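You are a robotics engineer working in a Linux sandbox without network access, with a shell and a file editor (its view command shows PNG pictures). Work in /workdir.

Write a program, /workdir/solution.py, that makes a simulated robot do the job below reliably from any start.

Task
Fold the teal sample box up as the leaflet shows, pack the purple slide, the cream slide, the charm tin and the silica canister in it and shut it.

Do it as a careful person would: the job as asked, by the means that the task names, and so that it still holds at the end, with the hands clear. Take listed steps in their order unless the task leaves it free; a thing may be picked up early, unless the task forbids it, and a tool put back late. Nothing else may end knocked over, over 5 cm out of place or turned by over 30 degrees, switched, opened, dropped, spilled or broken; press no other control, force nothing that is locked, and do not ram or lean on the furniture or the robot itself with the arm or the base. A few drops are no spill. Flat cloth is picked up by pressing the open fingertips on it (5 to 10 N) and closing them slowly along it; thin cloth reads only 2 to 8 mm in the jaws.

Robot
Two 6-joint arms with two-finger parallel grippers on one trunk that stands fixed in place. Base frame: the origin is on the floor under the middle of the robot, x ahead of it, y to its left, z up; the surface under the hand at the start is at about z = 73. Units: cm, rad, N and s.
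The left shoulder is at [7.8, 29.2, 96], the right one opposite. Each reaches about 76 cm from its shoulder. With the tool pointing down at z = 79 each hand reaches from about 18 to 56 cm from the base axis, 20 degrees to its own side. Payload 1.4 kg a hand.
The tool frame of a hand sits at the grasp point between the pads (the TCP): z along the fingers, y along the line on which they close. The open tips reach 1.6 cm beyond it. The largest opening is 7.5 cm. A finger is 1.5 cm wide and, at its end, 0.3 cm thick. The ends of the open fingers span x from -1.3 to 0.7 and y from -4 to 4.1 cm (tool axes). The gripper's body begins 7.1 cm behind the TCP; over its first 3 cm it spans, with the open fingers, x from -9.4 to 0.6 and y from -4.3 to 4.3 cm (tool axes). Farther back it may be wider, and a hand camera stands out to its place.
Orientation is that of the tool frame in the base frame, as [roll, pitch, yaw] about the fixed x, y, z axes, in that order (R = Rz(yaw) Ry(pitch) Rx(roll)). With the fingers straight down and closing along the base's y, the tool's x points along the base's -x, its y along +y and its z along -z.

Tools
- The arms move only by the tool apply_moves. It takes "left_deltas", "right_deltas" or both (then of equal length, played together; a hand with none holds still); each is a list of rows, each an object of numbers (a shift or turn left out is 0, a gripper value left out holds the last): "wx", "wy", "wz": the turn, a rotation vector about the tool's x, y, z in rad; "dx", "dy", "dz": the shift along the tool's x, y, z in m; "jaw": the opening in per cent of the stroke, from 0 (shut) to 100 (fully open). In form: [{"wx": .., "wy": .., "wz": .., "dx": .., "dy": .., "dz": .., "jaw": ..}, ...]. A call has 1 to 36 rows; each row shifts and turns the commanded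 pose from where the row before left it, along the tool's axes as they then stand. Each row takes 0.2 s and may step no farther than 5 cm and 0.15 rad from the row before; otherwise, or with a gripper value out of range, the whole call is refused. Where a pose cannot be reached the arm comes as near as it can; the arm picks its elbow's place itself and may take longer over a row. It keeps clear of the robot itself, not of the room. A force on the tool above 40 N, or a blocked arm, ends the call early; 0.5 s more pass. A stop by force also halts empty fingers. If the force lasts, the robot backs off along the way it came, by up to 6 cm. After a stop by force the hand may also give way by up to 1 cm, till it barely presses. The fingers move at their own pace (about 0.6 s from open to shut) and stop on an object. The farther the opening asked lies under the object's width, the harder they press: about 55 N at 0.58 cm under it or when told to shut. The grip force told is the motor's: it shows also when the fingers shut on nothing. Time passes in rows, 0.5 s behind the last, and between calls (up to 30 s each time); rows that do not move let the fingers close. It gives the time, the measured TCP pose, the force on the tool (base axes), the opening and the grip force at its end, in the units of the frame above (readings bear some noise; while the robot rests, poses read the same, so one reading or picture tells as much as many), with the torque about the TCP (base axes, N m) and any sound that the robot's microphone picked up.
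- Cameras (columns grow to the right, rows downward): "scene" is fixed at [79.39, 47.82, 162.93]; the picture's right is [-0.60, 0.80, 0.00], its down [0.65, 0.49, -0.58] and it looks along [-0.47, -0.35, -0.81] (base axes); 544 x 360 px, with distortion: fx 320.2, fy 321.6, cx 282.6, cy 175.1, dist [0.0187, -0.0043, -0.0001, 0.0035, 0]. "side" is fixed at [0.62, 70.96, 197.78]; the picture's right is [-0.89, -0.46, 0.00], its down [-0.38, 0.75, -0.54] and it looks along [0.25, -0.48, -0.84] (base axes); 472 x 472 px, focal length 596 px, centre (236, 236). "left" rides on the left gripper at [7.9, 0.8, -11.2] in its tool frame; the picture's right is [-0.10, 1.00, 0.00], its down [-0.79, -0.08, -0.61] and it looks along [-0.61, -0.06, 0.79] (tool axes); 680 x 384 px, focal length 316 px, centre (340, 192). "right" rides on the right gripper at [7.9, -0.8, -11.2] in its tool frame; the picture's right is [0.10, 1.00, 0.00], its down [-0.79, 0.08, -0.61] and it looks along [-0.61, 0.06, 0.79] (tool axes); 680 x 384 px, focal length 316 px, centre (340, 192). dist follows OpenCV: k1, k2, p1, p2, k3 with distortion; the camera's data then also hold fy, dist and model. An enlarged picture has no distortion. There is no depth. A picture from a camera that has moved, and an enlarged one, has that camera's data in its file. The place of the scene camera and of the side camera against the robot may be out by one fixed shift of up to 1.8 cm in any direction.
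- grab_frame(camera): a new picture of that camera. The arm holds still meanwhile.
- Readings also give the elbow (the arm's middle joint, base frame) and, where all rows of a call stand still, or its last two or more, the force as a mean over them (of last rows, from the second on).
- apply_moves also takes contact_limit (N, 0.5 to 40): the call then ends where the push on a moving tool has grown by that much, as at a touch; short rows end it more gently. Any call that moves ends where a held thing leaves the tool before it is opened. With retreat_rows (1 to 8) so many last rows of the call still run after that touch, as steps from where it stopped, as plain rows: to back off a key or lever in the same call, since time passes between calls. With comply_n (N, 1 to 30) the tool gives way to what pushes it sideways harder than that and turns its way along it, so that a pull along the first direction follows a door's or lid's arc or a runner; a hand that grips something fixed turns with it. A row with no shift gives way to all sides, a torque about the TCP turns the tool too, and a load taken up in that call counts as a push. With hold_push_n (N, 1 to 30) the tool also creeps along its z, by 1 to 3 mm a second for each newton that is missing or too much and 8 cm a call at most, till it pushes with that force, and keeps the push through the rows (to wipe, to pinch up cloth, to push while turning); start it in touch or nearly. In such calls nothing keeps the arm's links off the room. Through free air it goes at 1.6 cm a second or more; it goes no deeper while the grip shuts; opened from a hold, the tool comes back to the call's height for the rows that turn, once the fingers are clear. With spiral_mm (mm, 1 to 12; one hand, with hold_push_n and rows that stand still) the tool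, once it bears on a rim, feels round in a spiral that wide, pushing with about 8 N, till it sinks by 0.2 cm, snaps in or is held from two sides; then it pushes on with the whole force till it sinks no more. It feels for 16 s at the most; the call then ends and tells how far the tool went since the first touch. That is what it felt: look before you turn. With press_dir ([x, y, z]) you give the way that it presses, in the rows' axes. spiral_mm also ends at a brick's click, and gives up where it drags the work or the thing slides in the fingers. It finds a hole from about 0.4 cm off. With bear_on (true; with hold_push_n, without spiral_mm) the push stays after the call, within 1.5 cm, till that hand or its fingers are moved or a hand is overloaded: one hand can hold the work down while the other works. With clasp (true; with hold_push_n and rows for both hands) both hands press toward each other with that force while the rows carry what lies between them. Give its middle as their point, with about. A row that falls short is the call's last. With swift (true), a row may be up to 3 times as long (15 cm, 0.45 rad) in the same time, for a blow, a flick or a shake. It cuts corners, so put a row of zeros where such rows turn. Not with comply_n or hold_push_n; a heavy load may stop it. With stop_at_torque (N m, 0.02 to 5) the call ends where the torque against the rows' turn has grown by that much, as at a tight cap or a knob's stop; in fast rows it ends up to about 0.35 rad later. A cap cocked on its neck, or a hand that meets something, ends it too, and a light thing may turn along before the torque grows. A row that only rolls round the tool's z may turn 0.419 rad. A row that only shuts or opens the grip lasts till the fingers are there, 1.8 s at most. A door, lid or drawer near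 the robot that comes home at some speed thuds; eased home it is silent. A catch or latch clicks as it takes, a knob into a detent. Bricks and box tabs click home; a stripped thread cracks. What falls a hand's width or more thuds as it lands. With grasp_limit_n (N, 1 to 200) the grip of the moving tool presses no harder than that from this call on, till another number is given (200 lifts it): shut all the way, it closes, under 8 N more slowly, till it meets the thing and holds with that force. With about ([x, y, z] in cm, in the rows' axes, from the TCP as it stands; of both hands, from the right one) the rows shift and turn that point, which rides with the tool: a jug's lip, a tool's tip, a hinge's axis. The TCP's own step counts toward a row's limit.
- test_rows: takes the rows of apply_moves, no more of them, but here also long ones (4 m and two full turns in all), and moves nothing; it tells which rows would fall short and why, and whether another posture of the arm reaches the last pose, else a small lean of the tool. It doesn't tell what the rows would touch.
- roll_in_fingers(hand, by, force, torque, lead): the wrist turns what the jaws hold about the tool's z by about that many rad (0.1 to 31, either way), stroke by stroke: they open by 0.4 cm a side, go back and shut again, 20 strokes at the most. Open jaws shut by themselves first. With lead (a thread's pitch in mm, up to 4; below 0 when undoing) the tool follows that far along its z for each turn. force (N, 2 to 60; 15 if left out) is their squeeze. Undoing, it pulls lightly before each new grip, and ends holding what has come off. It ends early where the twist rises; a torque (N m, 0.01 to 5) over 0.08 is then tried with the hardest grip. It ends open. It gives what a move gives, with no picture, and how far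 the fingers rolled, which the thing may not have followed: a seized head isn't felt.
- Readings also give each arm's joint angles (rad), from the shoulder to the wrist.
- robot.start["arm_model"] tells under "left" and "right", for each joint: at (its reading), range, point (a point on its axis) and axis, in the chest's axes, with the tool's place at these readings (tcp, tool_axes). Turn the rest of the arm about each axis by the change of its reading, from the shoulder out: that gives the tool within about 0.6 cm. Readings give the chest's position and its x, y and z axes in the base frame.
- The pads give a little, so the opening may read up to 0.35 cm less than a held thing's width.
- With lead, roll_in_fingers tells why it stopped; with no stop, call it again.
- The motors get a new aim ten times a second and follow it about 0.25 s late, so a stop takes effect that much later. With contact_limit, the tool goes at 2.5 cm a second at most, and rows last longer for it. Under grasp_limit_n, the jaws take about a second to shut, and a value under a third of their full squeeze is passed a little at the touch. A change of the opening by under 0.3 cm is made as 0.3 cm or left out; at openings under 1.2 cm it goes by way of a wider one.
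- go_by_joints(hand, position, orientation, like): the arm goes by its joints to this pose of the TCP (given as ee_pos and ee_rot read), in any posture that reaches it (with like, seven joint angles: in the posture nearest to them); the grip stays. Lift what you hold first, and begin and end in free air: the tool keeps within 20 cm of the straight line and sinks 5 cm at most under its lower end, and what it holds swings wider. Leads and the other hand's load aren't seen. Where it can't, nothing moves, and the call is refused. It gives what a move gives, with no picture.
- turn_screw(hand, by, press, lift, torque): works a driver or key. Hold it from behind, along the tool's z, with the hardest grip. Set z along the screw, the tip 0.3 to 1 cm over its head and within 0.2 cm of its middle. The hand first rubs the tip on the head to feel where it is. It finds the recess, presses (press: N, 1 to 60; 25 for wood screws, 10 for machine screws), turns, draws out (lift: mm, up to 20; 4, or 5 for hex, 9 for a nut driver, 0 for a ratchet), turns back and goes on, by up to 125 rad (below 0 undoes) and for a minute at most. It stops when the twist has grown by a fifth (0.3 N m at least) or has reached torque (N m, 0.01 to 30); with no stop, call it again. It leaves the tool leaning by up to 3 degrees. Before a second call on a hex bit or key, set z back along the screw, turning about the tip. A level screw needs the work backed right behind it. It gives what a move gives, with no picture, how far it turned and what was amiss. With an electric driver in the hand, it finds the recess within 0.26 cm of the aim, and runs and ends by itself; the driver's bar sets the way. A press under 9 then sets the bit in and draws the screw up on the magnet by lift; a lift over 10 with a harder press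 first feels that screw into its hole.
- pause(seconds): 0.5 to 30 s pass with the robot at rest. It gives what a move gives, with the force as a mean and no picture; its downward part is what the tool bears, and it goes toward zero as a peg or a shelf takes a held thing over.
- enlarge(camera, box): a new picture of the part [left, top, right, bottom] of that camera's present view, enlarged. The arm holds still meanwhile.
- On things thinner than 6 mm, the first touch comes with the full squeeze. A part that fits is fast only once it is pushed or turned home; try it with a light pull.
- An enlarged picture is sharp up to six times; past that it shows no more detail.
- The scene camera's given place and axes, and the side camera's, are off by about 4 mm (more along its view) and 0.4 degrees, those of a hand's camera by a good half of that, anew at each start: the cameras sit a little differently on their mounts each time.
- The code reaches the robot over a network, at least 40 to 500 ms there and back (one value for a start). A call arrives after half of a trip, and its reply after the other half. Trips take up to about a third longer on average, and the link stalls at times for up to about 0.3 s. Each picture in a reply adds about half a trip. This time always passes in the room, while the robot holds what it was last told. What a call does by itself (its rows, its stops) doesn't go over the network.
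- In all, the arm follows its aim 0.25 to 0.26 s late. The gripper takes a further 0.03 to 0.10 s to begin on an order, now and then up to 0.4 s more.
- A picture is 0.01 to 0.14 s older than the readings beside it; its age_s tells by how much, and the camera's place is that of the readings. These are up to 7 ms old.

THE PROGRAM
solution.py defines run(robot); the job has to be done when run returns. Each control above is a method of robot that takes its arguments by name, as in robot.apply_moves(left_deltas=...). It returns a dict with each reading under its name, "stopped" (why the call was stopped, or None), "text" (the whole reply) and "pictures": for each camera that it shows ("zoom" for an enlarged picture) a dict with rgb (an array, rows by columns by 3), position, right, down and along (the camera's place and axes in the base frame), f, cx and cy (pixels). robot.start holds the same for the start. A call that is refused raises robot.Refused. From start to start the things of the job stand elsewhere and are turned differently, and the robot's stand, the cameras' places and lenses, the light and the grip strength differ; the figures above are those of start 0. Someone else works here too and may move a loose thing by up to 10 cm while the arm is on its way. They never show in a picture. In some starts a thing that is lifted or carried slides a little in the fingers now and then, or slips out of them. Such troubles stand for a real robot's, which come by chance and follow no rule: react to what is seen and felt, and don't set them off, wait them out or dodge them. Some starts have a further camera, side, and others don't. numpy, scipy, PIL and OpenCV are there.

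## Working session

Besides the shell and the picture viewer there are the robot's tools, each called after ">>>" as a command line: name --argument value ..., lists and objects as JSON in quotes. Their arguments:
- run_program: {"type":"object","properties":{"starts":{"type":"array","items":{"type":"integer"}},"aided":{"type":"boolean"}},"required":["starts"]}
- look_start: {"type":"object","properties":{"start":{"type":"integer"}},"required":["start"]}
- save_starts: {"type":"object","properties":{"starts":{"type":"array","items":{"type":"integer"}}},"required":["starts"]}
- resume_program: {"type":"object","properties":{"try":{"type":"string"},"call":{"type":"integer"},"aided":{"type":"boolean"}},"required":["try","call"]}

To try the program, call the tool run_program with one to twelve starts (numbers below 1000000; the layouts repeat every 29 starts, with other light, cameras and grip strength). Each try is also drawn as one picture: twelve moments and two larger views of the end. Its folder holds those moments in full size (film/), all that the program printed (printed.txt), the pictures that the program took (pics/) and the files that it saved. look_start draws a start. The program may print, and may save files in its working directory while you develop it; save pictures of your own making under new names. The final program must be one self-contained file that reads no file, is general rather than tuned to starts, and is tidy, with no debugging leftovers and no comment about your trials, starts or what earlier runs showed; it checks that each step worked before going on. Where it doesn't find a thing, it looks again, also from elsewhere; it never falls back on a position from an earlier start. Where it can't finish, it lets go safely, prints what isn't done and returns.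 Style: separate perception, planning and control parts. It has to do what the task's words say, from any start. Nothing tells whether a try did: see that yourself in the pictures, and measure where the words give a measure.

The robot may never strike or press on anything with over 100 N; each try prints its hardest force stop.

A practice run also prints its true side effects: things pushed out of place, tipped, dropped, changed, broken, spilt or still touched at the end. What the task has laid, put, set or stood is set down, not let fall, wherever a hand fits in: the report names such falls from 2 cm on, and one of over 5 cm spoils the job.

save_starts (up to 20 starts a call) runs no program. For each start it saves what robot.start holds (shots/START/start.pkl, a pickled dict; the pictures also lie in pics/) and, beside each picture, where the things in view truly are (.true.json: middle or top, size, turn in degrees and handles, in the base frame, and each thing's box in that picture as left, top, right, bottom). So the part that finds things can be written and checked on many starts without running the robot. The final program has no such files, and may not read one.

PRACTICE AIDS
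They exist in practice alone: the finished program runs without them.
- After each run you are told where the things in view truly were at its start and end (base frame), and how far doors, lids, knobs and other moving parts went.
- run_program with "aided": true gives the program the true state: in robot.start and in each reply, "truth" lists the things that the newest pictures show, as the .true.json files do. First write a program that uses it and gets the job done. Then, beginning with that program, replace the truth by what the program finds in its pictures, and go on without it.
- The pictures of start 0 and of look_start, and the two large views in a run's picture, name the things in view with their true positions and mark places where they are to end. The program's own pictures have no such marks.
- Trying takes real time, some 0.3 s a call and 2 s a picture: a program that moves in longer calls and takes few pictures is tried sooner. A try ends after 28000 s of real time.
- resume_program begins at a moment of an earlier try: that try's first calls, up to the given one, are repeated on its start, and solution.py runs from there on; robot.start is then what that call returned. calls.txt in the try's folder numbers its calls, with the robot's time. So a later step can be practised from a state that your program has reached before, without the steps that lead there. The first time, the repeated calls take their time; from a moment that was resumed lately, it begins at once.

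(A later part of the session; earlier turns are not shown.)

```bash
cd /workdir && ls && wc -l src/*.py dev/dbg.py dev/mock.py && cat src/a_geometry.py
```

```text
__pycache__
dev
mk.sh
pics
runs
shots
solution.py
src
start0
tmp
  393 src/a_geometry.py
  408 src/b_perception.py
  534 src/c_planning.py
  142 src/d_control.py
   64 src/e_task.py
  132 dev/dbg.py
   46 dev/mock.py
 1719 total
"""Folds the teal sample box, packs the four samples into it and shuts it.

Parts: geometry (frames, the box, the arms), perception, planning, control and the task itself.
Lengths are in cm, forces in N; angles are in degrees except for joint angles and rotation vectors.
"""
import copy
import itertools
import math
import re
from dataclasses import dataclass, replace

import cv2
import numpy as np
from scipy.spatial.transform import Rotation

HANDS = ("left", "right")
TABLE = 73.0
EX, EY, EZ = np.eye(3)


class Unfinished(Exception):
    """A step could not be brought to its end."""


def other(hand):
    return HANDS[1 - HANDS.index(hand)]


# ======================================================================================================
# Geometry: frames
# ======================================================================================================

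def unit(v):
    v = np.asarray(v, float)
    return v / np.linalg.norm(v, axis=-1, keepdims=True)


def sin(degrees):
    return np.sin(np.radians(degrees))


def cos(degrees):
    return np.cos(np.radians(degrees))


def wrapped(degrees):
    return (degrees + 180) % 360 - 180


def turned(vector):
    """Rotation matrix of a rotation vector."""
    return cv2.Rodrigues(np.array(vector, float))[0]


def turn_vector(R):
    return Rotation.from_matrix(R).as_rotvec()


def rotation(axis, degrees):
    return turned(unit(axis) * math.radians(degrees))


def pose(position=(0, 0, 0), R=np.eye(3)):
    T = np.eye(4)
    T[:3, :3], T[:3, 3] = R, position
    return T


def inverse(T):
    return pose(-T[:3, :3].T @ T[:3, 3], T[:3, :3].T)


def moved(T, points):
    return np.asarray(points, float) @ T[:3, :3].T + T[:3, 3]


def swung(point, axis, degrees):
    """The motion that turns things about a line."""
    R = rotation(axis, degrees)
    return pose(point - R @ point, R)


def shifted(T, by):
    return pose(T[:3, 3] + by, T[:3, :3])


def between(A, B, share):
    turn = turn_vector(A[:3, :3].T @ B[:3, :3])
    return pose(A[:3, 3] + (B[:3, 3] - A[:3, 3]) * share, A[:3, :3] @ turned(turn * share))


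def gap(A, B):
    """Distance and angle (rad) between two poses."""
    return np.linalg.norm(B[:3, 3] - A[:3, 3]), np.linalg.norm(turn_vector(A[:3, :3].T @ B[:3, :3]))


def flat_pose(x, y, yaw):
    return pose((x, y, TABLE), rotation(EZ, yaw))


def heading(v):
    return math.degrees(math.atan2(v[1], v[0]))


def toward(degrees):
    return np.array([cos(degrees), sin(degrees), 0.0])


def tool_axes(z, x):
    """Orientation with the fingers along z and the camera's side as near to x as can be."""
    z = unit(z)
    x = unit(x - z * (z @ x))
    return np.stack([x, np.cross(z, x), z], 1)


def tool_pose(point, R, at):
    """Pose of the tool whose own point `at` lies on `point`."""
    return pose(point - R @ at, R)


# ======================================================================================================
# Geometry: the box. Its frame lies under the middle of the base, x along the front wall, y to the lid.
# ======================================================================================================

CARD = 0.25
RIM = 6.15
HALF_LENGTH, HALF_WIDTH = 10.65, 7.65


@dataclass
class Panel:
    """A panel of the flat blank; it folds up about `axis` through `hinge`, which lie on its parent."""
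    parent: str
    hinge: tuple
    axis: tuple
    outline: np.ndarray


def blank_panels():
    def symmetric(*half):
        return np.array([*half, *((-x, y) for x, y in reversed(half))])

    def mirrored(points, sx, sy=1):
        return (np.array(points) * (sx, sy))[::sx * sy]

    panels = {
        "base": Panel("", (0, 0), (0, 0), symmetric((10.65, -7.65), (10.65, 7.65))),
        "front": Panel("base", (0, -7.65), (-1, 0), symmetric((10.75, -13.575), (10.75, -8.2), (10.65, -7.65))),
        "top": Panel("front", (0, -13.575), (-1, 0), symmetric((10.38, -14.225), (10.38, -13.575))),
        "inner": Panel("top", (0, -14.225), (-1, 0), symmetric(
            (4.15, -19.83), (4.35, -20.1), (7.35, -20.1), (7.55, -19.83), (10.08, -19.83), (10.38, -14.225))),
        "back": Panel("base", (0, 7.65), (1, 0), symmetric((10.65, 7.65), (10.65, 13.575))),
        "lid": Panel("back", (0, 13.575), (1, 0), symmetric((10.21, 13.575), (10.21, 27.87))),
        "flap": Panel("lid", (0, 27.87), (1, 0), symmetric((9.7, 27.87), (8.45, 32.87))),
    }
    side = [(10.65, -7.33), (16.56, -7.33), (16.56, 7.33), (10.65, 7.33)]
    ear = [(10.93, 7.33), (16.38, 7.33), (16.38, 11.3), (15.38, 13.27), (10.93, 13.27)]
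    wing = [(10.21, 14.25), (11.2, 14.45), (12.2, 15.1), (13.2, 16.25), (14.2, 17.8), (15.22, 19.8),
            (15.22, 25.2), (10.21, 27.2)]
    for s, sign in ((1, "+"), (-1, "-")):
        panels["side" + sign] = Panel("base", (10.65 * s, 0), (0, -s), mirrored(side, s))
        panels["front ear" + sign] = Panel("side" + sign, (13.65 * s, -7.33), (-1, 0), mirrored(ear, s, -1))
        panels["back ear" + sign] = Panel("side" + sign, (13.65 * s, 7.33), (1, 0), mirrored(ear, s))
        panels["wing" + sign] = Panel("lid", (10.21 * s, 22.0), (0, -s), mirrored(wing, s))
    return panels


PANELS = blank_panels()
CREASES = [name for name in PANELS if name != "base"]


def creases_under(name):
    """The creases that move a panel, its own first."""
    return [] if name == "base" else [name] + creases_under(PANELS[name].parent)


def edge_samples(outline, step):
    """Points along a polygon, and the direction of the edge at each."""
    points, directions = [], []
    for a, b in zip(outline, np.roll(outline, -1, 0)):
        count = int(np.linalg.norm(b - a) / step)
        points += [a + (b - a) * (i + 0.5) / count for i in range(count)]
        directions += [unit(b - a)] * count
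    return np.array(points), np.array(directions)


def surface_samples(outline):
    low, high = outline.min(0), outline.max(0)
    grid = itertools.product(np.arange(low[0] + 1, high[0], 1.8), np.arange(low[1] + 1, high[1], 1.8))
    contour = outline.astype(np.float32)
    inside = [p for p in grid if cv2.pointPolygonTest(contour, p, False) > 0]
    return np.vstack([outline, edge_samples(outline, 0.8)[0], np.reshape(inside, (-1, 2))])


def lifted(points, z):
    return np.c_[points, np.full(len(points), z)]


SURFACES = {name: lifted(surface_samples(panel.outline), CARD / 2) for name, panel in PANELS.items()}


class Box:
    """The box at one moment: where it lies and how far each crease is folded."""

    def __init__(self, place, angles=None):
        self.place = place
        self.angles = {name: 0.0 for name in CREASES} | (angles or {})
        self.frames = {"base": place}
        for name in CREASES:
            panel = PANELS[name]
            fold = swung(np.array([*panel.hinge, CARD / 2]), (*panel.axis, 0), self.angles[name])
            self.frames[name] = self.frames[panel.parent] @ fold

    def folded(self, angles):
        return Box(self.place, self.angles | angles)

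    def at(self, place):
        """The same shape at another place (x, y, yaw)."""
        box = copy.copy(self)
        box.place = flat_pose(*place)
        box.frames = {name: box.place @ inverse(self.place) @ frame for name, frame in self.frames.items()}
        return box

    def point(self, x, y, z=0.0, on="base"):
        return moved(self.frames[on], (x, y, z))

    def direction(self, v, on="base"):
        return self.frames[on][:3, :3] @ v

    def crease(self, name):
        """A point on a crease and its axis."""
        panel = PANELS[name]
        return self.point(*panel.hinge, CARD / 2, panel.parent), self.direction((*panel.axis, 0), panel.parent)

    def fold_axes(self, name):
        """A point on a crease, its axis, the way the unfolded panel points, and the parent's inner normal."""
        point, axis = self.crease(name)
        up = self.direction(EZ, PANELS[name].parent)
        return point, axis, np.cross(up, axis), up

    def cloud(self, without=()):
        return np.vstack([moved(self.frames[name], SURFACES[name]) for name in PANELS if name not in without])


# ======================================================================================================
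# Geometry: the samples, each made of convex parts. A slide's toe points along its y.
# ======================================================================================================

def sole(*stations):
    """A piece of a slide's sole, from its (y, left edge, right edge) at some stations."""
    return np.array([(x, y, z) for y, *edges in stations for x in edges for z in (0.2, 1.5)])


def disc(radius, z):
    return np.array([(radius * cos(angle), radius * sin(angle), z) for angle in range(0, 360, 20)])


SLIDE = [sole((-6.7, -0.4, 0.4), (-6.3, -1.35, 1.3), (-5.5, -1.8, 1.8), (-4.2, -1.95, 1.9), (-2, -1.85, 1.95)),
         sole((-2, -1.85, 1.95), (0, -2.0, 2.15), (2, -2.35, 2.55)),
         sole((2, -2.35, 2.55), (4.2, -2.3, 2.5), (5.5, -1.9, 2.0), (6.3, -1.3, 1.2), (6.7, -0.2, 0.2)),
         np.array([(half * cos(angle), y, 1.5 + rise * sin(angle))
                   for y, half, rise in ((-1.15, 2.2, 2.8), (3.7, 2.5, 1.1)) for angle in range(0, 181, 30)])]
TIN, CANISTER = ([np.vstack([disc(radius, 0), disc(radius, height)])] for radius, height in ((1.75, 2.2), (1.2, 3.0)))


@dataclass
class Sample:
    name: str
    parts: list
    place: np.ndarray = None  # x, y, yaw

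    @property
    def is_slide(self):
        return self.parts is SLIDE

    def at(self, place):
        return replace(self, place=np.array(place, float))

    def cloud(self):
        points = np.vstack(self.parts)
        return moved(flat_pose(*self.place), np.vstack([points, points * (0.5, 0.8, 1)]))


SAMPLES = [Sample("purple slide", SLIDE), Sample("cream slide", SLIDE),
           Sample("charm tin", TIN), Sample("silica canister", CANISTER)]


# ======================================================================================================
# Geometry: the arms
# ======================================================================================================

FINGER_TIP = 1.6
FULL_OPENING = 7.5
MOTOR_GIVE = 1 / np.array([80, 80, 80, 10, 10, 10])  # rad per N m, seen in the readings
LINK_GIVE = np.radians([0, 0.05, 0.1, 0.6, 0.6, 0.3])  # rad per N m, hidden from the readings


def about(axis, angles):
    """Rotation matrices about the x, y or z axis (0, 1, 2) for an array of angles (rad)."""
    R = np.zeros(np.shape(angles) + (3, 3))
    i, j = (axis + 1) % 3, (axis + 2) % 3
    R[..., axis, axis] = 1
    R[..., i, i] = R[..., j, j] = np.cos(angles)
    R[..., j, i] = np.sin(angles)
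    R[..., i, j] = -np.sin(angles)
    return R


class Kinematics:
    """An arm in closed form: a swivel, three pitch joints in one plane, a wrist yaw and a roll.

    Joint values count from the stretched, level arm. All methods take arrays of joints or poses too.
    """

    def __init__(self, start, hand):
        model = start["arm_model"][hand]
        used = [i for i, (low, high) in enumerate(model["range"]) if high > low]
        chest = pose(start["chest position"], np.array(start["chest axes"]).T)
        points = moved(chest, np.array(model["point"])[used])
        axes = unit(np.array(model["axis"])[used] @ chest[:3, :3].T)
        tool = chest @ pose(model["tcp"], Rotation.from_matrix(np.array(model["tool_axes"]).T).as_matrix())

        wrist = points[5] + axes[5] * ((points[4] - points[5]) @ axes[5])
        self.foot = points[0] * (1, 1, 0)
        swivel = math.radians(heading(wrist - self.foot))
        plane = (np.array([*points[1:4], wrist]) - self.foot) @ about(2, swivel)
        self.shoulder = plane[0] * (1, 0, 1)
        links = np.diff(plane, axis=0)
        self.lengths = np.hypot(links[:, 0], links[:, 2])
        pitches = np.arctan2(-links[:, 2], links[:, 0])
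        R = about(2, swivel) @ about(1, pitches[2])
        fingers = tool[:3, 2] @ R
        yaw = math.atan2(fingers[1], fingers[0])
        self.flange = inverse(pose(wrist, R @ about(2, yaw))) @ tool

        joints = np.array([swivel, *np.diff(pitches, prepend=0), yaw, 0])
        signs = np.sign((self.chain(joints)[2] * axes).sum(1))
        travel = np.array(model["range"])[used] - np.array(model["at"])[used, None]
        self.low, self.high = np.sort(joints[:, None] + signs[:, None] * travel, axis=1).T

    def chain(self, q):
        """The tool's pose, a point on each joint's axis, and the axes."""
        swivel = about(2, q[..., 0])
        points = [self.foot + 0 * swivel[..., 0], self.foot + swivel @ self.shoulder]
        for length, pitch in zip(self.lengths, np.moveaxis(np.cumsum(q[..., 1:4], -1), -1, 0)):
            link = swivel @ about(1, pitch)
            points.append(points[-1] + length * link[..., 0])
        T = np.zeros(q.shape[:-1] + (4, 4))
        T[..., :3, :3] = link @ about(2, q[..., 4]) @ about(0, q[..., 5])
        T[..., :3, 3], T[..., 3, 3] = points[-1], 1
        axes = [swivel[..., 2], *[swivel[..., 1]] * 3, link[..., 2], T[..., :3, 0]]
        return T @ self.flange, np.stack(points + points[-1:], -2), np.stack(axes, -2)

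    def tool(self, q):
        return self.chain(q)[0]

    def solve(self, T):
        """Joints for a pose, and the margin (rad) to the nearest limit: below zero it is out of reach."""
        T = T @ inverse(self.flange)
        wrist = T[..., :3, 3] - self.foot
        swivel = np.arctan2(wrist[..., 1], wrist[..., 0])
        R = about(2, -swivel) @ T[..., :3, :3]
        pitch = np.arctan2(-R[..., 2, 0], R[..., 0, 0])
        yaw = np.arcsin(np.clip(R[..., 1, 0], -1, 1))
        rest = about(2, -yaw) @ about(1, -pitch) @ R
        roll = np.arctan2(rest[..., 2, 1], rest[..., 1, 1])
        upper, fore, hand = self.lengths
        out = np.hypot(wrist[..., 0], wrist[..., 1]) - self.shoulder[0] - hand * np.cos(pitch)
        up = wrist[..., 2] - self.shoulder[2] + hand * np.sin(pitch)
        span = np.hypot(out, up)
        elbow = np.arccos(np.clip((span ** 2 - upper ** 2 - fore ** 2) / (2 * upper * fore), -1, 1))
        shoulder = np.arctan2(-up, out) - np.arctan2(fore * np.sin(elbow), upper + fore * np.cos(elbow))
        q = np.stack([swivel, shoulder, elbow, pitch - shoulder - elbow, yaw, roll], -1)
        middle = (self.low + self.high) / 2
        q = (q - middle + np.pi) % (2 * np.pi) - np.pi + middle
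        margin = np.minimum(q - self.low, self.high - q).min(-1)
        return q, np.minimum(margin, (upper + fore - 0.5 - span) / 8)

    def jacobian(self, q, point):
        """Motion of a point that rides on the tool (3 rows) and turn of the tool (3 rows), per joint."""
        _, points, axes = self.chain(q)
        return np.vstack([np.cross(axes, point - points).T, axes.T])

    def torques(self, q, at, force):
        """Joint torques (N m) of a force at a point given in the tool's frame."""
        T, points, axes = self.chain(q)
        point = (T[..., :3, :3] @ np.asarray(at, float)[..., None])[..., 0] + T[..., :3, 3]
        moments = np.cross(point[..., None, :] - points, np.asarray(force, float)[..., None, :])
        return (moments * axes).sum(-1) / 100

    def sag(self, q):
        """How far the gripper's weight bends the links."""
        return LINK_GIVE * self.torques(q, (-4.4, 0, -10), -9 * EZ)
```

```bash
cd /workdir && cat src/b_perception.py
```

```text
# ======================================================================================================
# Perception: pictures
# ======================================================================================================

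def sampled(image, pixels):
    u, v = np.moveaxis(pixels.astype(np.float32), -1, 0)
    return cv2.remap(image, u, v, cv2.INTER_LINEAR, borderMode=cv2.BORDER_REPLICATE)


def read_pose(reading, hand):
    return pose(reading[hand + "_ee_pos"], Rotation.from_euler("xyz", reading[hand + "_ee_rot"]).as_matrix())


def camera_pose(picture):
    axes = Rotation.from_matrix(np.stack([picture[key] for key in ("right", "down", "along")], 1))
    return pose(picture["position"], axes.as_matrix())


class View:
    """A hand camera's picture, its pose (axes: right, down, along) and the arms' readings."""

    def __init__(self, camera, picture, joints, openings):
        self.camera, self.joints, self.openings = camera, dict(joints), dict(openings)
        self.rgb, self.focal = picture["rgb"], picture["f"]
        self.centre = np.array([picture["cx"], picture["cy"]]) - 0.5
        if "dist" in picture:
            lens, ideal = (np.array([[self.focal, 0, self.centre[0]], [0, fy, self.centre[1]], [0, 0, 1]])
                           for fy in (picture["fy"], self.focal))
            self.rgb = cv2.undistort(self.rgb, lens, np.array(picture["dist"], float), None, ideal)
        self.told = self.pose = camera_pose(picture)
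        self.size = np.array(self.rgb.shape[1::-1])
        red, green, blue = np.moveaxis(cv2.GaussianBlur(self.rgb.astype(np.float32), (0, 0), 0.7), -1, 0)
        self.teal = np.minimum(green, 1.15 * blue) - red
        self.tint = self.teal / (green + 20)
        self.hidden = self.blank_mask()

    def shrunk(self, factor):
        small = copy.copy(self)
        small.focal, small.centre = self.focal / factor, self.centre / factor
        small.rgb, small.tint, small.hidden = (image[::factor, ::factor] for image in (self.rgb, self.tint, self.hidden))
        return small

    def blank_mask(self):
        return np.zeros(self.rgb.shape[:2], np.uint8)

    def local(self, points):
        return moved(inverse(self.pose), points)

    def pixels(self, points):
        local = self.local(points)
        return local[..., :2] / np.maximum(local[..., 2:], 0.5) * self.focal + self.centre

    def shows(self, points, border=4):
        pixels = self.pixels(points)
        return (self.local(points)[..., 2] > 3) & ((pixels > border) & (pixels < self.size - 1 - border)).all(-1)

    def on_level(self, pixels, z):
        """Where the rays through these pixels meet a level plane."""
        slopes = (np.asarray(pixels, float) - self.centre) / self.focal
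        rays = slopes @ self.pose[:3, :2].T + self.pose[:3, 2]
        return self.pose[:3, 3] + rays * (z - self.pose[2, 3]) / rays[..., 2:]

    def paint(self, mask, corners, value=1):
        """Fills a polygon in space, as far as it lies before the camera."""
        local, kept = self.local(corners), []
        for a, b in zip(local, np.roll(local, -1, 0)):
            if a[2] >= 1:
                kept.append(a)
            if (a[2] >= 1) != (b[2] >= 1):
                kept.append(a + (b - a) * (1 - a[2]) / (b[2] - a[2]))
        if len(kept) > 2:
            kept = np.array(kept)
            pixels = kept[:, :2] / kept[:, 2:] * self.focal + self.centre
            cv2.fillPoly(mask, [np.round(pixels * 8).astype(np.int32)], value, cv2.LINE_8, 3)

    def hide(self, points):
        """Marks the hull of these points as hiding what lies behind."""
        points = points[self.local(points)[:, 2] > 0.7]
        if len(points) > 2:
            cv2.fillConvexPoly(self.hidden, cv2.convexHull(self.pixels(points).astype(np.int32)), 1)


def finger_corners(opening, side):
    return np.array([(x, side * (opening / 2 + y), z) for x, y, z in (
        (0.4, -0.1, 1.7), (-1.3, -0.1, 1.7), (0.4, 0.4, 1.7), (-1.3, 0.4, 1.7), (0.6, -0.1, -7),
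        (0.6, 2.7, -6), (0.6, 2.7, -8), (-9, 2.7, -7), (-9, -0.1, -7))])


PALM_CORNERS = np.array(list(itertools.product((0.8, -9.4), (-5.5, 5.5), (-6.6, -10))), float)
BALL = unit([p for p in itertools.product((-1, 0, 1), repeat=3) if any(p)])


def hide_arms(view, belief):
    view.hidden[:] = 0
    for hand, arm in belief.arms.items():
        tool, joints, _ = arm.chain(belief.actual(hand, view.joints[hand]))
        for side in (1, -1):
            view.hide(moved(tool, finger_corners(view.openings[hand], side)))
        view.hide(moved(tool, PALM_CORNERS))
        if hand != view.camera:
            links = [*joints[1:5], moved(tool, (-4.4, 0, -10)), moved(tool, (8.5, 0, -12.5))]
            for a, b, radius in zip(links, links[1:], (6, 6, 5.5, 5.5, 4)):
                view.hide(np.vstack([a + radius * BALL, b + radius * BALL]))
    view.hidden = cv2.dilate(view.hidden, np.ones((7, 7), np.uint8))


# ======================================================================================================
# Perception: the edges of the box
# ======================================================================================================

def blank_chart():
    """The flat blank drawn in millimetres, each panel with its number from 1 on."""
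    chart = np.zeros((700, 700), np.uint8)
    for i, panel in enumerate(PANELS.values()):
        cv2.fillPoly(chart, [np.round(panel.outline * 10 + 350).astype(np.int32)], i + 1)
    return chart


def panel_at(points):
    """The index of the panel at points of the flat blank; -1 beside it."""
    u, v = np.clip(np.round(points[:, :2] * 10 + 350), 0, 699).astype(int).T
    return CHART[v, u].astype(int) - 1


def rim_samples():
    rims = [edge_samples(panel.outline, 0.5) for panel in PANELS.values()]
    owners = np.concatenate([np.full(len(points), i) for i, (points, _) in enumerate(rims)])
    return *map(np.vstack, zip(*rims)), owners


CHART = blank_chart()
RIM_POINTS, RIM_DIRECTIONS, RIM_OWNERS = rim_samples()
RIM_IS_CUT = panel_at(RIM_POINTS + 0.3 * RIM_DIRECTIONS[:, ::-1] * (1, -1)) < 0
RIM_IS_CUT |= np.isin(RIM_OWNERS, [i for i, name in enumerate(PANELS) if "ear" in name]) & (abs(RIM_POINTS[:, 1]) > 7.4)
MOVED_BY = np.array([[crease in creases_under(name) for crease in CREASES] for name in PANELS])


@dataclass
class Edges:
    """Points at which the box's teal ends in a picture, with their panels and their outward normals (pixels)."""
    points: np.ndarray
    owners: np.ndarray
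    normals: np.ndarray


def covered(box, eye, points):
    """Whether a panel lies between the eye and each point."""
    hits = np.zeros(len(points), bool)
    for i, name in enumerate(PANELS):
        to_panel = inverse(box.frames[name])
        start, rays = moved(to_panel, eye), (points - eye) @ to_panel[:3, :3].T
        share = (CARD * (start[2] > 0) - start[2]) / (rays[:, 2] + 1e-9)
        hits |= (share > 0) & (share < 0.992) & (panel_at(start + share[:, None] * rays) == i)
    return hits


def silhouette(view, box):
    mask = view.blank_mask()
    for name, panel in PANELS.items():
        view.paint(mask, moved(box.frames[name], lifted(panel.outline, CARD / 2)))
    return mask


def outline(view, box, inside=True):
    """The box's silhouette and, inside of it, the card's cut edges, which are brown."""
    eye = view.pose[:3, 3]
    points, along, outward, through = np.zeros((4, len(RIM_POINTS), 3))
    for i, name in enumerate(PANELS):
        frame, own = box.frames[name], RIM_OWNERS == i
        face = CARD if moved(inverse(frame), eye)[2] > CARD / 2 else 0
        points[own] = moved(frame, lifted(RIM_POINTS[own], face))
        along[own] = RIM_DIRECTIONS[own] @ frame[:3, :2].T
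        outward[own], through[own] = np.cross(along[own], frame[:3, 2]), frame[:3, 2] * (CARD - 2 * face)
    pixels = view.pixels(points)
    normals = unit((view.pixels(points + 0.05 * along) - pixels)[:, ::-1] * (1, -1) + 1e-9)
    width = ((view.pixels(points + through) - pixels) * normals).sum(1)
    cut = RIM_IS_CUT & ((outward * (eye - points)).sum(1) > 0) & (abs(width) > 1.6) & inside
    normals *= np.sign(np.where(cut, width, ((view.pixels(points + 0.05 * outward) - pixels) * normals).sum(1)))[:, None]
    across = sampled(silhouette(view, box), pixels[:, None] + normals[:, None] * np.array([-2.5, 3, 4, 5.5])[:, None])
    kept = view.shows(points) & (across[:, 0] > 0) & (cut | ~across[:, 1:].any(1))
    kept &= sampled(view.hidden, pixels[None])[0] == 0
    if inside:
        kept[kept] = ~(covered(box, eye, (points + cut[:, None] * through / 2)[kept]) & across[kept, 1:].any(1))
    return Edges(points[kept], RIM_OWNERS[kept], normals[kept])


def edge_offsets(view, edges, reach):
    """How far out (pixels) the step from teal to something else lies at each point, and if there is one."""
    if not len(edges.points):
        return np.zeros(0), np.zeros(0, bool)
    steps = np.arange(-reach - 3, reach + 3.01, 0.5)
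    pixels = view.pixels(edges.points)[:, None] + edges.normals[:, None] * steps[:, None]
    teal, tint, hidden = (sampled(image, pixels) for image in (view.teal, view.tint, view.hidden))
    inner, outer, steps = tint[:, :-8], np.minimum(tint[:, 6:-2], tint[:, 8:]), steps[4:-4]
    drop = np.where((inner > 0.17) & (outer < 0.6 * inner) & (hidden[:, 8:] == 0), teal[:, 2:-6] - teal[:, 6:-2], 0)
    best = np.argmax(drop * (1 - 0.5 * abs(steps) / reach), 1).clip(1, len(steps) - 2)
    a, b, c = (drop[np.arange(len(best)), best + k] for k in (-1, 0, 1))
    return steps[best] + 0.5 * np.clip(0.5 * (a - c) / np.minimum(a - 2 * b + c, -1e-6), -1, 1), b > 6


def agreement(view, box):
    """Counts the edge points that the picture bears out, less those that it does not."""
    offsets, found = edge_offsets(view, outline(view, box), 5)
    return (found * np.exp(-(offsets / 3) ** 2) - 0.4).sum()


def likeliest_place(view, box, anywhere):
    """The place (x, y, yaw) at which a box of this shape covers the most teal: near its last one, or anywhere."""
    small = view.shrunk(4)
    worth = np.where(small.tint > 0.17, 1.0, -1.0) * (small.hidden == 0)

    def score(place):
        return worth[silhouette(small, box.at(place)) > 0].sum()

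    def climbed(place, strides):
        best = score(place)
        for stride in strides:
            for _ in range(8):
                tries = place + stride * np.vstack([np.eye(3), -np.eye(3)]) * (1, 1, 3)
                scores = [score(p) for p in tries]
                if max(scores) <= best:
                    break
                best, place = max(scores), tries[np.argmax(scores)]
        return best, place

    last = np.array([*box.place[:2, 3], heading(box.place[:, 0])])
    if anywhere:
        guesses = np.array(list(itertools.product((34, 42, 50), (-12, 0, 12), range(0, 360, 20))), float)
    else:
        guesses = last + list(itertools.product((-7, 0, 7), (-7, 0, 7), (-20, 0, 20)))
    guesses = sorted(guesses, key=score, reverse=True)[:10 if anywhere else 3]
    return climbed(max((climbed(guess, (4, 2)) for guess in guesses), key=lambda result: result[0])[1], (1, 0.5))[1]


# ======================================================================================================
# Perception: one Kalman filter for the errors of arms and cameras and for the state of the box
# ======================================================================================================

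PLAY = np.radians([0.12, 0.15, 0.15, 0.3, 0.3, 0.3])
PLAY_RANGE = 0.8


@dataclass
class Fit:
    """A state that suits a picture, the panels of the edge points sought in it, and which of them were there."""
    mean: np.ndarray
    cov: np.ndarray
    box: Box
    owners: np.ndarray
    fitting: np.ndarray

    def share(self):
        return self.fitting.sum() / max(1, len(self.fitting))

    def shows(self, name):
        """Whether the edges that hang on this crease were made out."""
        fitting = self.fitting[MOVED_BY[self.owners, CREASES.index(name)]]
        return fitting.sum() >= max(7, 0.6 * len(fitting))


class Belief:
    """Holds each joint's fixed offset and its changing play, the cameras' mounts, and the box."""

    def __init__(self, start):
        self.arms = {hand: Kinematics(start, hand) for hand in HANDS}
        self.cameras = {hand: inverse(read_pose(start, hand)) @ camera_pose(start["pictures"][hand]) for hand in HANDS}
        spreads = {"place": (50, 50, 90), "creases": [0.3] * len(CREASES)}
        for hand in HANDS:
            spreads[hand, "offset"] = np.radians([1.2, 1.5, 1.7, 2.2, 2, 2])
            spreads[hand, "play"] = PLAY
            spreads[hand, "mount"] = [0.2] * 3 + [0.005] * 3
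        ends = np.cumsum([len(spread) for spread in spreads.values()])
        self.slots = {key: slice(end - len(spreads[key]), end) for key, end in zip(spreads, ends)}
        self.mean = np.zeros(ends[-1])
        self.cov = np.diag(np.concatenate(list(spreads.values())) ** 2)
        self.last_joints = {hand: np.zeros(6) for hand in HANDS}

    def __getitem__(self, key):
        return self.mean[self.slots[key]]

    @property
    def box(self):
        return Box(flat_pose(*self["place"]), dict(zip(CREASES, self["creases"])))

    def nearness(self, hand, joints):
        """How much of the play that was seen last still holds at these joints."""
        distance = np.linalg.norm(joints - self.last_joints[hand], axis=-1, keepdims=True)
        return np.exp(-(distance / PLAY_RANGE) ** 2)

    def joint_errors(self, hand, joints):
        return self[hand, "offset"] + self[hand, "play"] * self.nearness(hand, joints) + self.arms[hand].sag(joints)

    def actual(self, hand, joints):
        return joints + self.joint_errors(hand, joints)

    def forget(self, index, spread, value=None):
        """Sets entries anew, with no tie to what was known."""
        index = np.atleast_1d(np.arange(len(self.mean))[index])
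        self.cov[index] = self.cov[:, index] = 0
        self.cov[index, index] = np.square(spread)
        if value is not None:
            self.mean[index] = value

    def expect(self, angles, spread):
        for name, angle in angles.items():
            self.forget(self.slots["creases"].start + CREASES.index(name), spread, angle)

    def spread(self, name):
        return math.sqrt(np.diag(self.cov)[self.slots["creases"]][CREASES.index(name)])

    def loosen(self, key, spread):
        slot = self.slots[key]
        self.cov[slot, slot] += np.diag(np.square(spread))

    def carry_play(self, hand, joints):
        slot, kept = self.slots[hand, "play"], self.nearness(hand, joints)[0]
        self.mean[slot] *= kept
        self.cov[slot] *= kept
        self.cov[:, slot] *= kept
        self.loosen((hand, "play"), PLAY * math.sqrt(1.05 - kept ** 2))
        self.last_joints[hand] = joints

    def locate(self, view):
        """Sets the view's camera pose; returns how it shifts and turns with each entry of the state."""
        hand, slopes = view.camera, np.zeros((6, len(self.mean)))
        arm, joints, mount = self.arms[hand], self.actual(hand, view.joints[hand]), self[hand, "mount"]
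        view.pose = arm.tool(joints) @ inverse(arm.tool(view.joints[hand])) @ view.told @ pose(mount[:3], turned(mount[3:]))
        for part in ("offset", "play"):
            slopes[:, self.slots[hand, part]] = arm.jacobian(joints, view.pose[:3, 3])
        slopes[:, self.slots[hand, "mount"]] = np.kron(np.eye(2), view.pose[:3, :3])
        return slopes

    def edge_slopes(self, view, box, edges, camera_slopes):
        """How each edge point moves along its normal with each entry of the state."""
        local, points = view.local(edges.points), edges.points
        depthwise = -(edges.normals * local[:, :2]).sum(1) / local[:, 2]
        gradient = (np.c_[edges.normals, depthwise] * view.focal / local[:, 2:]) @ view.pose[:3, :3].T
        slopes = -np.c_[gradient, np.cross(points - view.pose[:3, 3], gradient)] @ camera_slopes

        def turning(point, axis):
            return np.radians(np.cross(points - point, gradient) @ axis)

        slopes[:, self.slots["place"]] = np.c_[gradient[:, :2], turning(box.place[:3, 3], EZ)]
        folds = np.stack([turning(*box.crease(name)) for name in CREASES], 1)
        slopes[:, self.slots["creases"]] = folds * MOVED_BY[edges.owners]
        return slopes

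    def fit(self, view, guess, reaches):
        """Iterated update from a first guess, with edges sought ever nearer; changes nothing yet."""
        prior, root = self.mean, np.linalg.cholesky(self.cov + 1e-12 * np.eye(len(self.mean)))
        whitened = np.linalg.solve(root, guess - prior)
        for reach in reaches:
            self.mean = prior + root @ whitened
            box, camera_slopes = self.box, self.locate(view)
            edges = outline(view, box, inside=reach <= 8)
            offsets, found = edge_offsets(view, edges, reach)
            slopes, step = self.edge_slopes(view, box, edges, camera_slopes) @ root, 0 * whitened
            for scale in max(0.5, reach / 5) * np.array([2, 2, 1, 1, 1, 1]):
                weights = found / (12 * (scale ** 2 + (offsets - slopes @ step) ** 2))
                information = slopes.T @ (slopes * weights[:, None]) + np.eye(len(prior))
                step = np.linalg.solve(information, slopes.T @ (weights * offsets) - whitened)
            whitened = whitened + step
        self.mean = prior + root @ whitened
        self.locate(view)
        fit = Fit(self.mean, root @ np.linalg.solve(information, root.T), self.box, edges.owners,
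                  found & (abs(offsets - slopes @ step) < 1.6))
        self.mean = prior
        return fit

    def with_best_angle(self, view, fit, name):
        """A guess with one crease at the angle that suits the picture best."""
        index = self.slots["creases"].start + CREASES.index(name)
        expected, spread = self.mean[index], math.sqrt(self.cov[index, index])
        angles = np.arange(max(0, expected - 3 * spread), min(130, expected + 3 * spread), 2.5)
        guess = fit.mean.copy()
        guess[index] = max(angles, key=lambda angle: agreement(view, fit.box.folded({name: angle}))
                           - ((angle - expected) / spread) ** 2 / 2)
        return guess

    def settled(self, view, guess):
        """Fits the whole, then each crease that is in doubt."""
        fit = self.fit(view, guess, (30, 20, 12, 8, 5, 3))
        doubtful = [name for name in CREASES if self.spread(name) > 3]
        for name in doubtful:
            fit = self.fit(view, self.with_best_angle(view, fit, name), (5, 3))
        return self.fit(view, fit.mean, (3,))

    def update(self, view, anywhere=False):
        """Takes a hand camera's picture in, if the box can be made out in it; returns the fit or None."""
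        self.carry_play(view.camera, view.joints[view.camera])
        self.locate(view)
        hide_arms(view, self)
        fit = None if anywhere else self.settled(view, self.mean)
        if not fit or fit.share() < 0.7:
            self.locate(view)
            guess, known = self.mean.copy(), self.cov.copy()
            guess[self.slots["place"]] = likeliest_place(view, self.box, anywhere)
            self.loosen("place", (50, 50, 500) if anywhere else (5, 5, 15))
            elsewhere, self.cov = self.settled(view, guess), known
            if not fit or elsewhere.fitting.sum() > 1.3 * fit.fitting.sum() + 20:
                fit = elsewhere
        good = fit.share() > 0.6 and fit.fitting.sum() > 15
        if good:
            self.mean, self.cov = fit.mean, fit.cov
        self.locate(view)
        return fit if good else None
```

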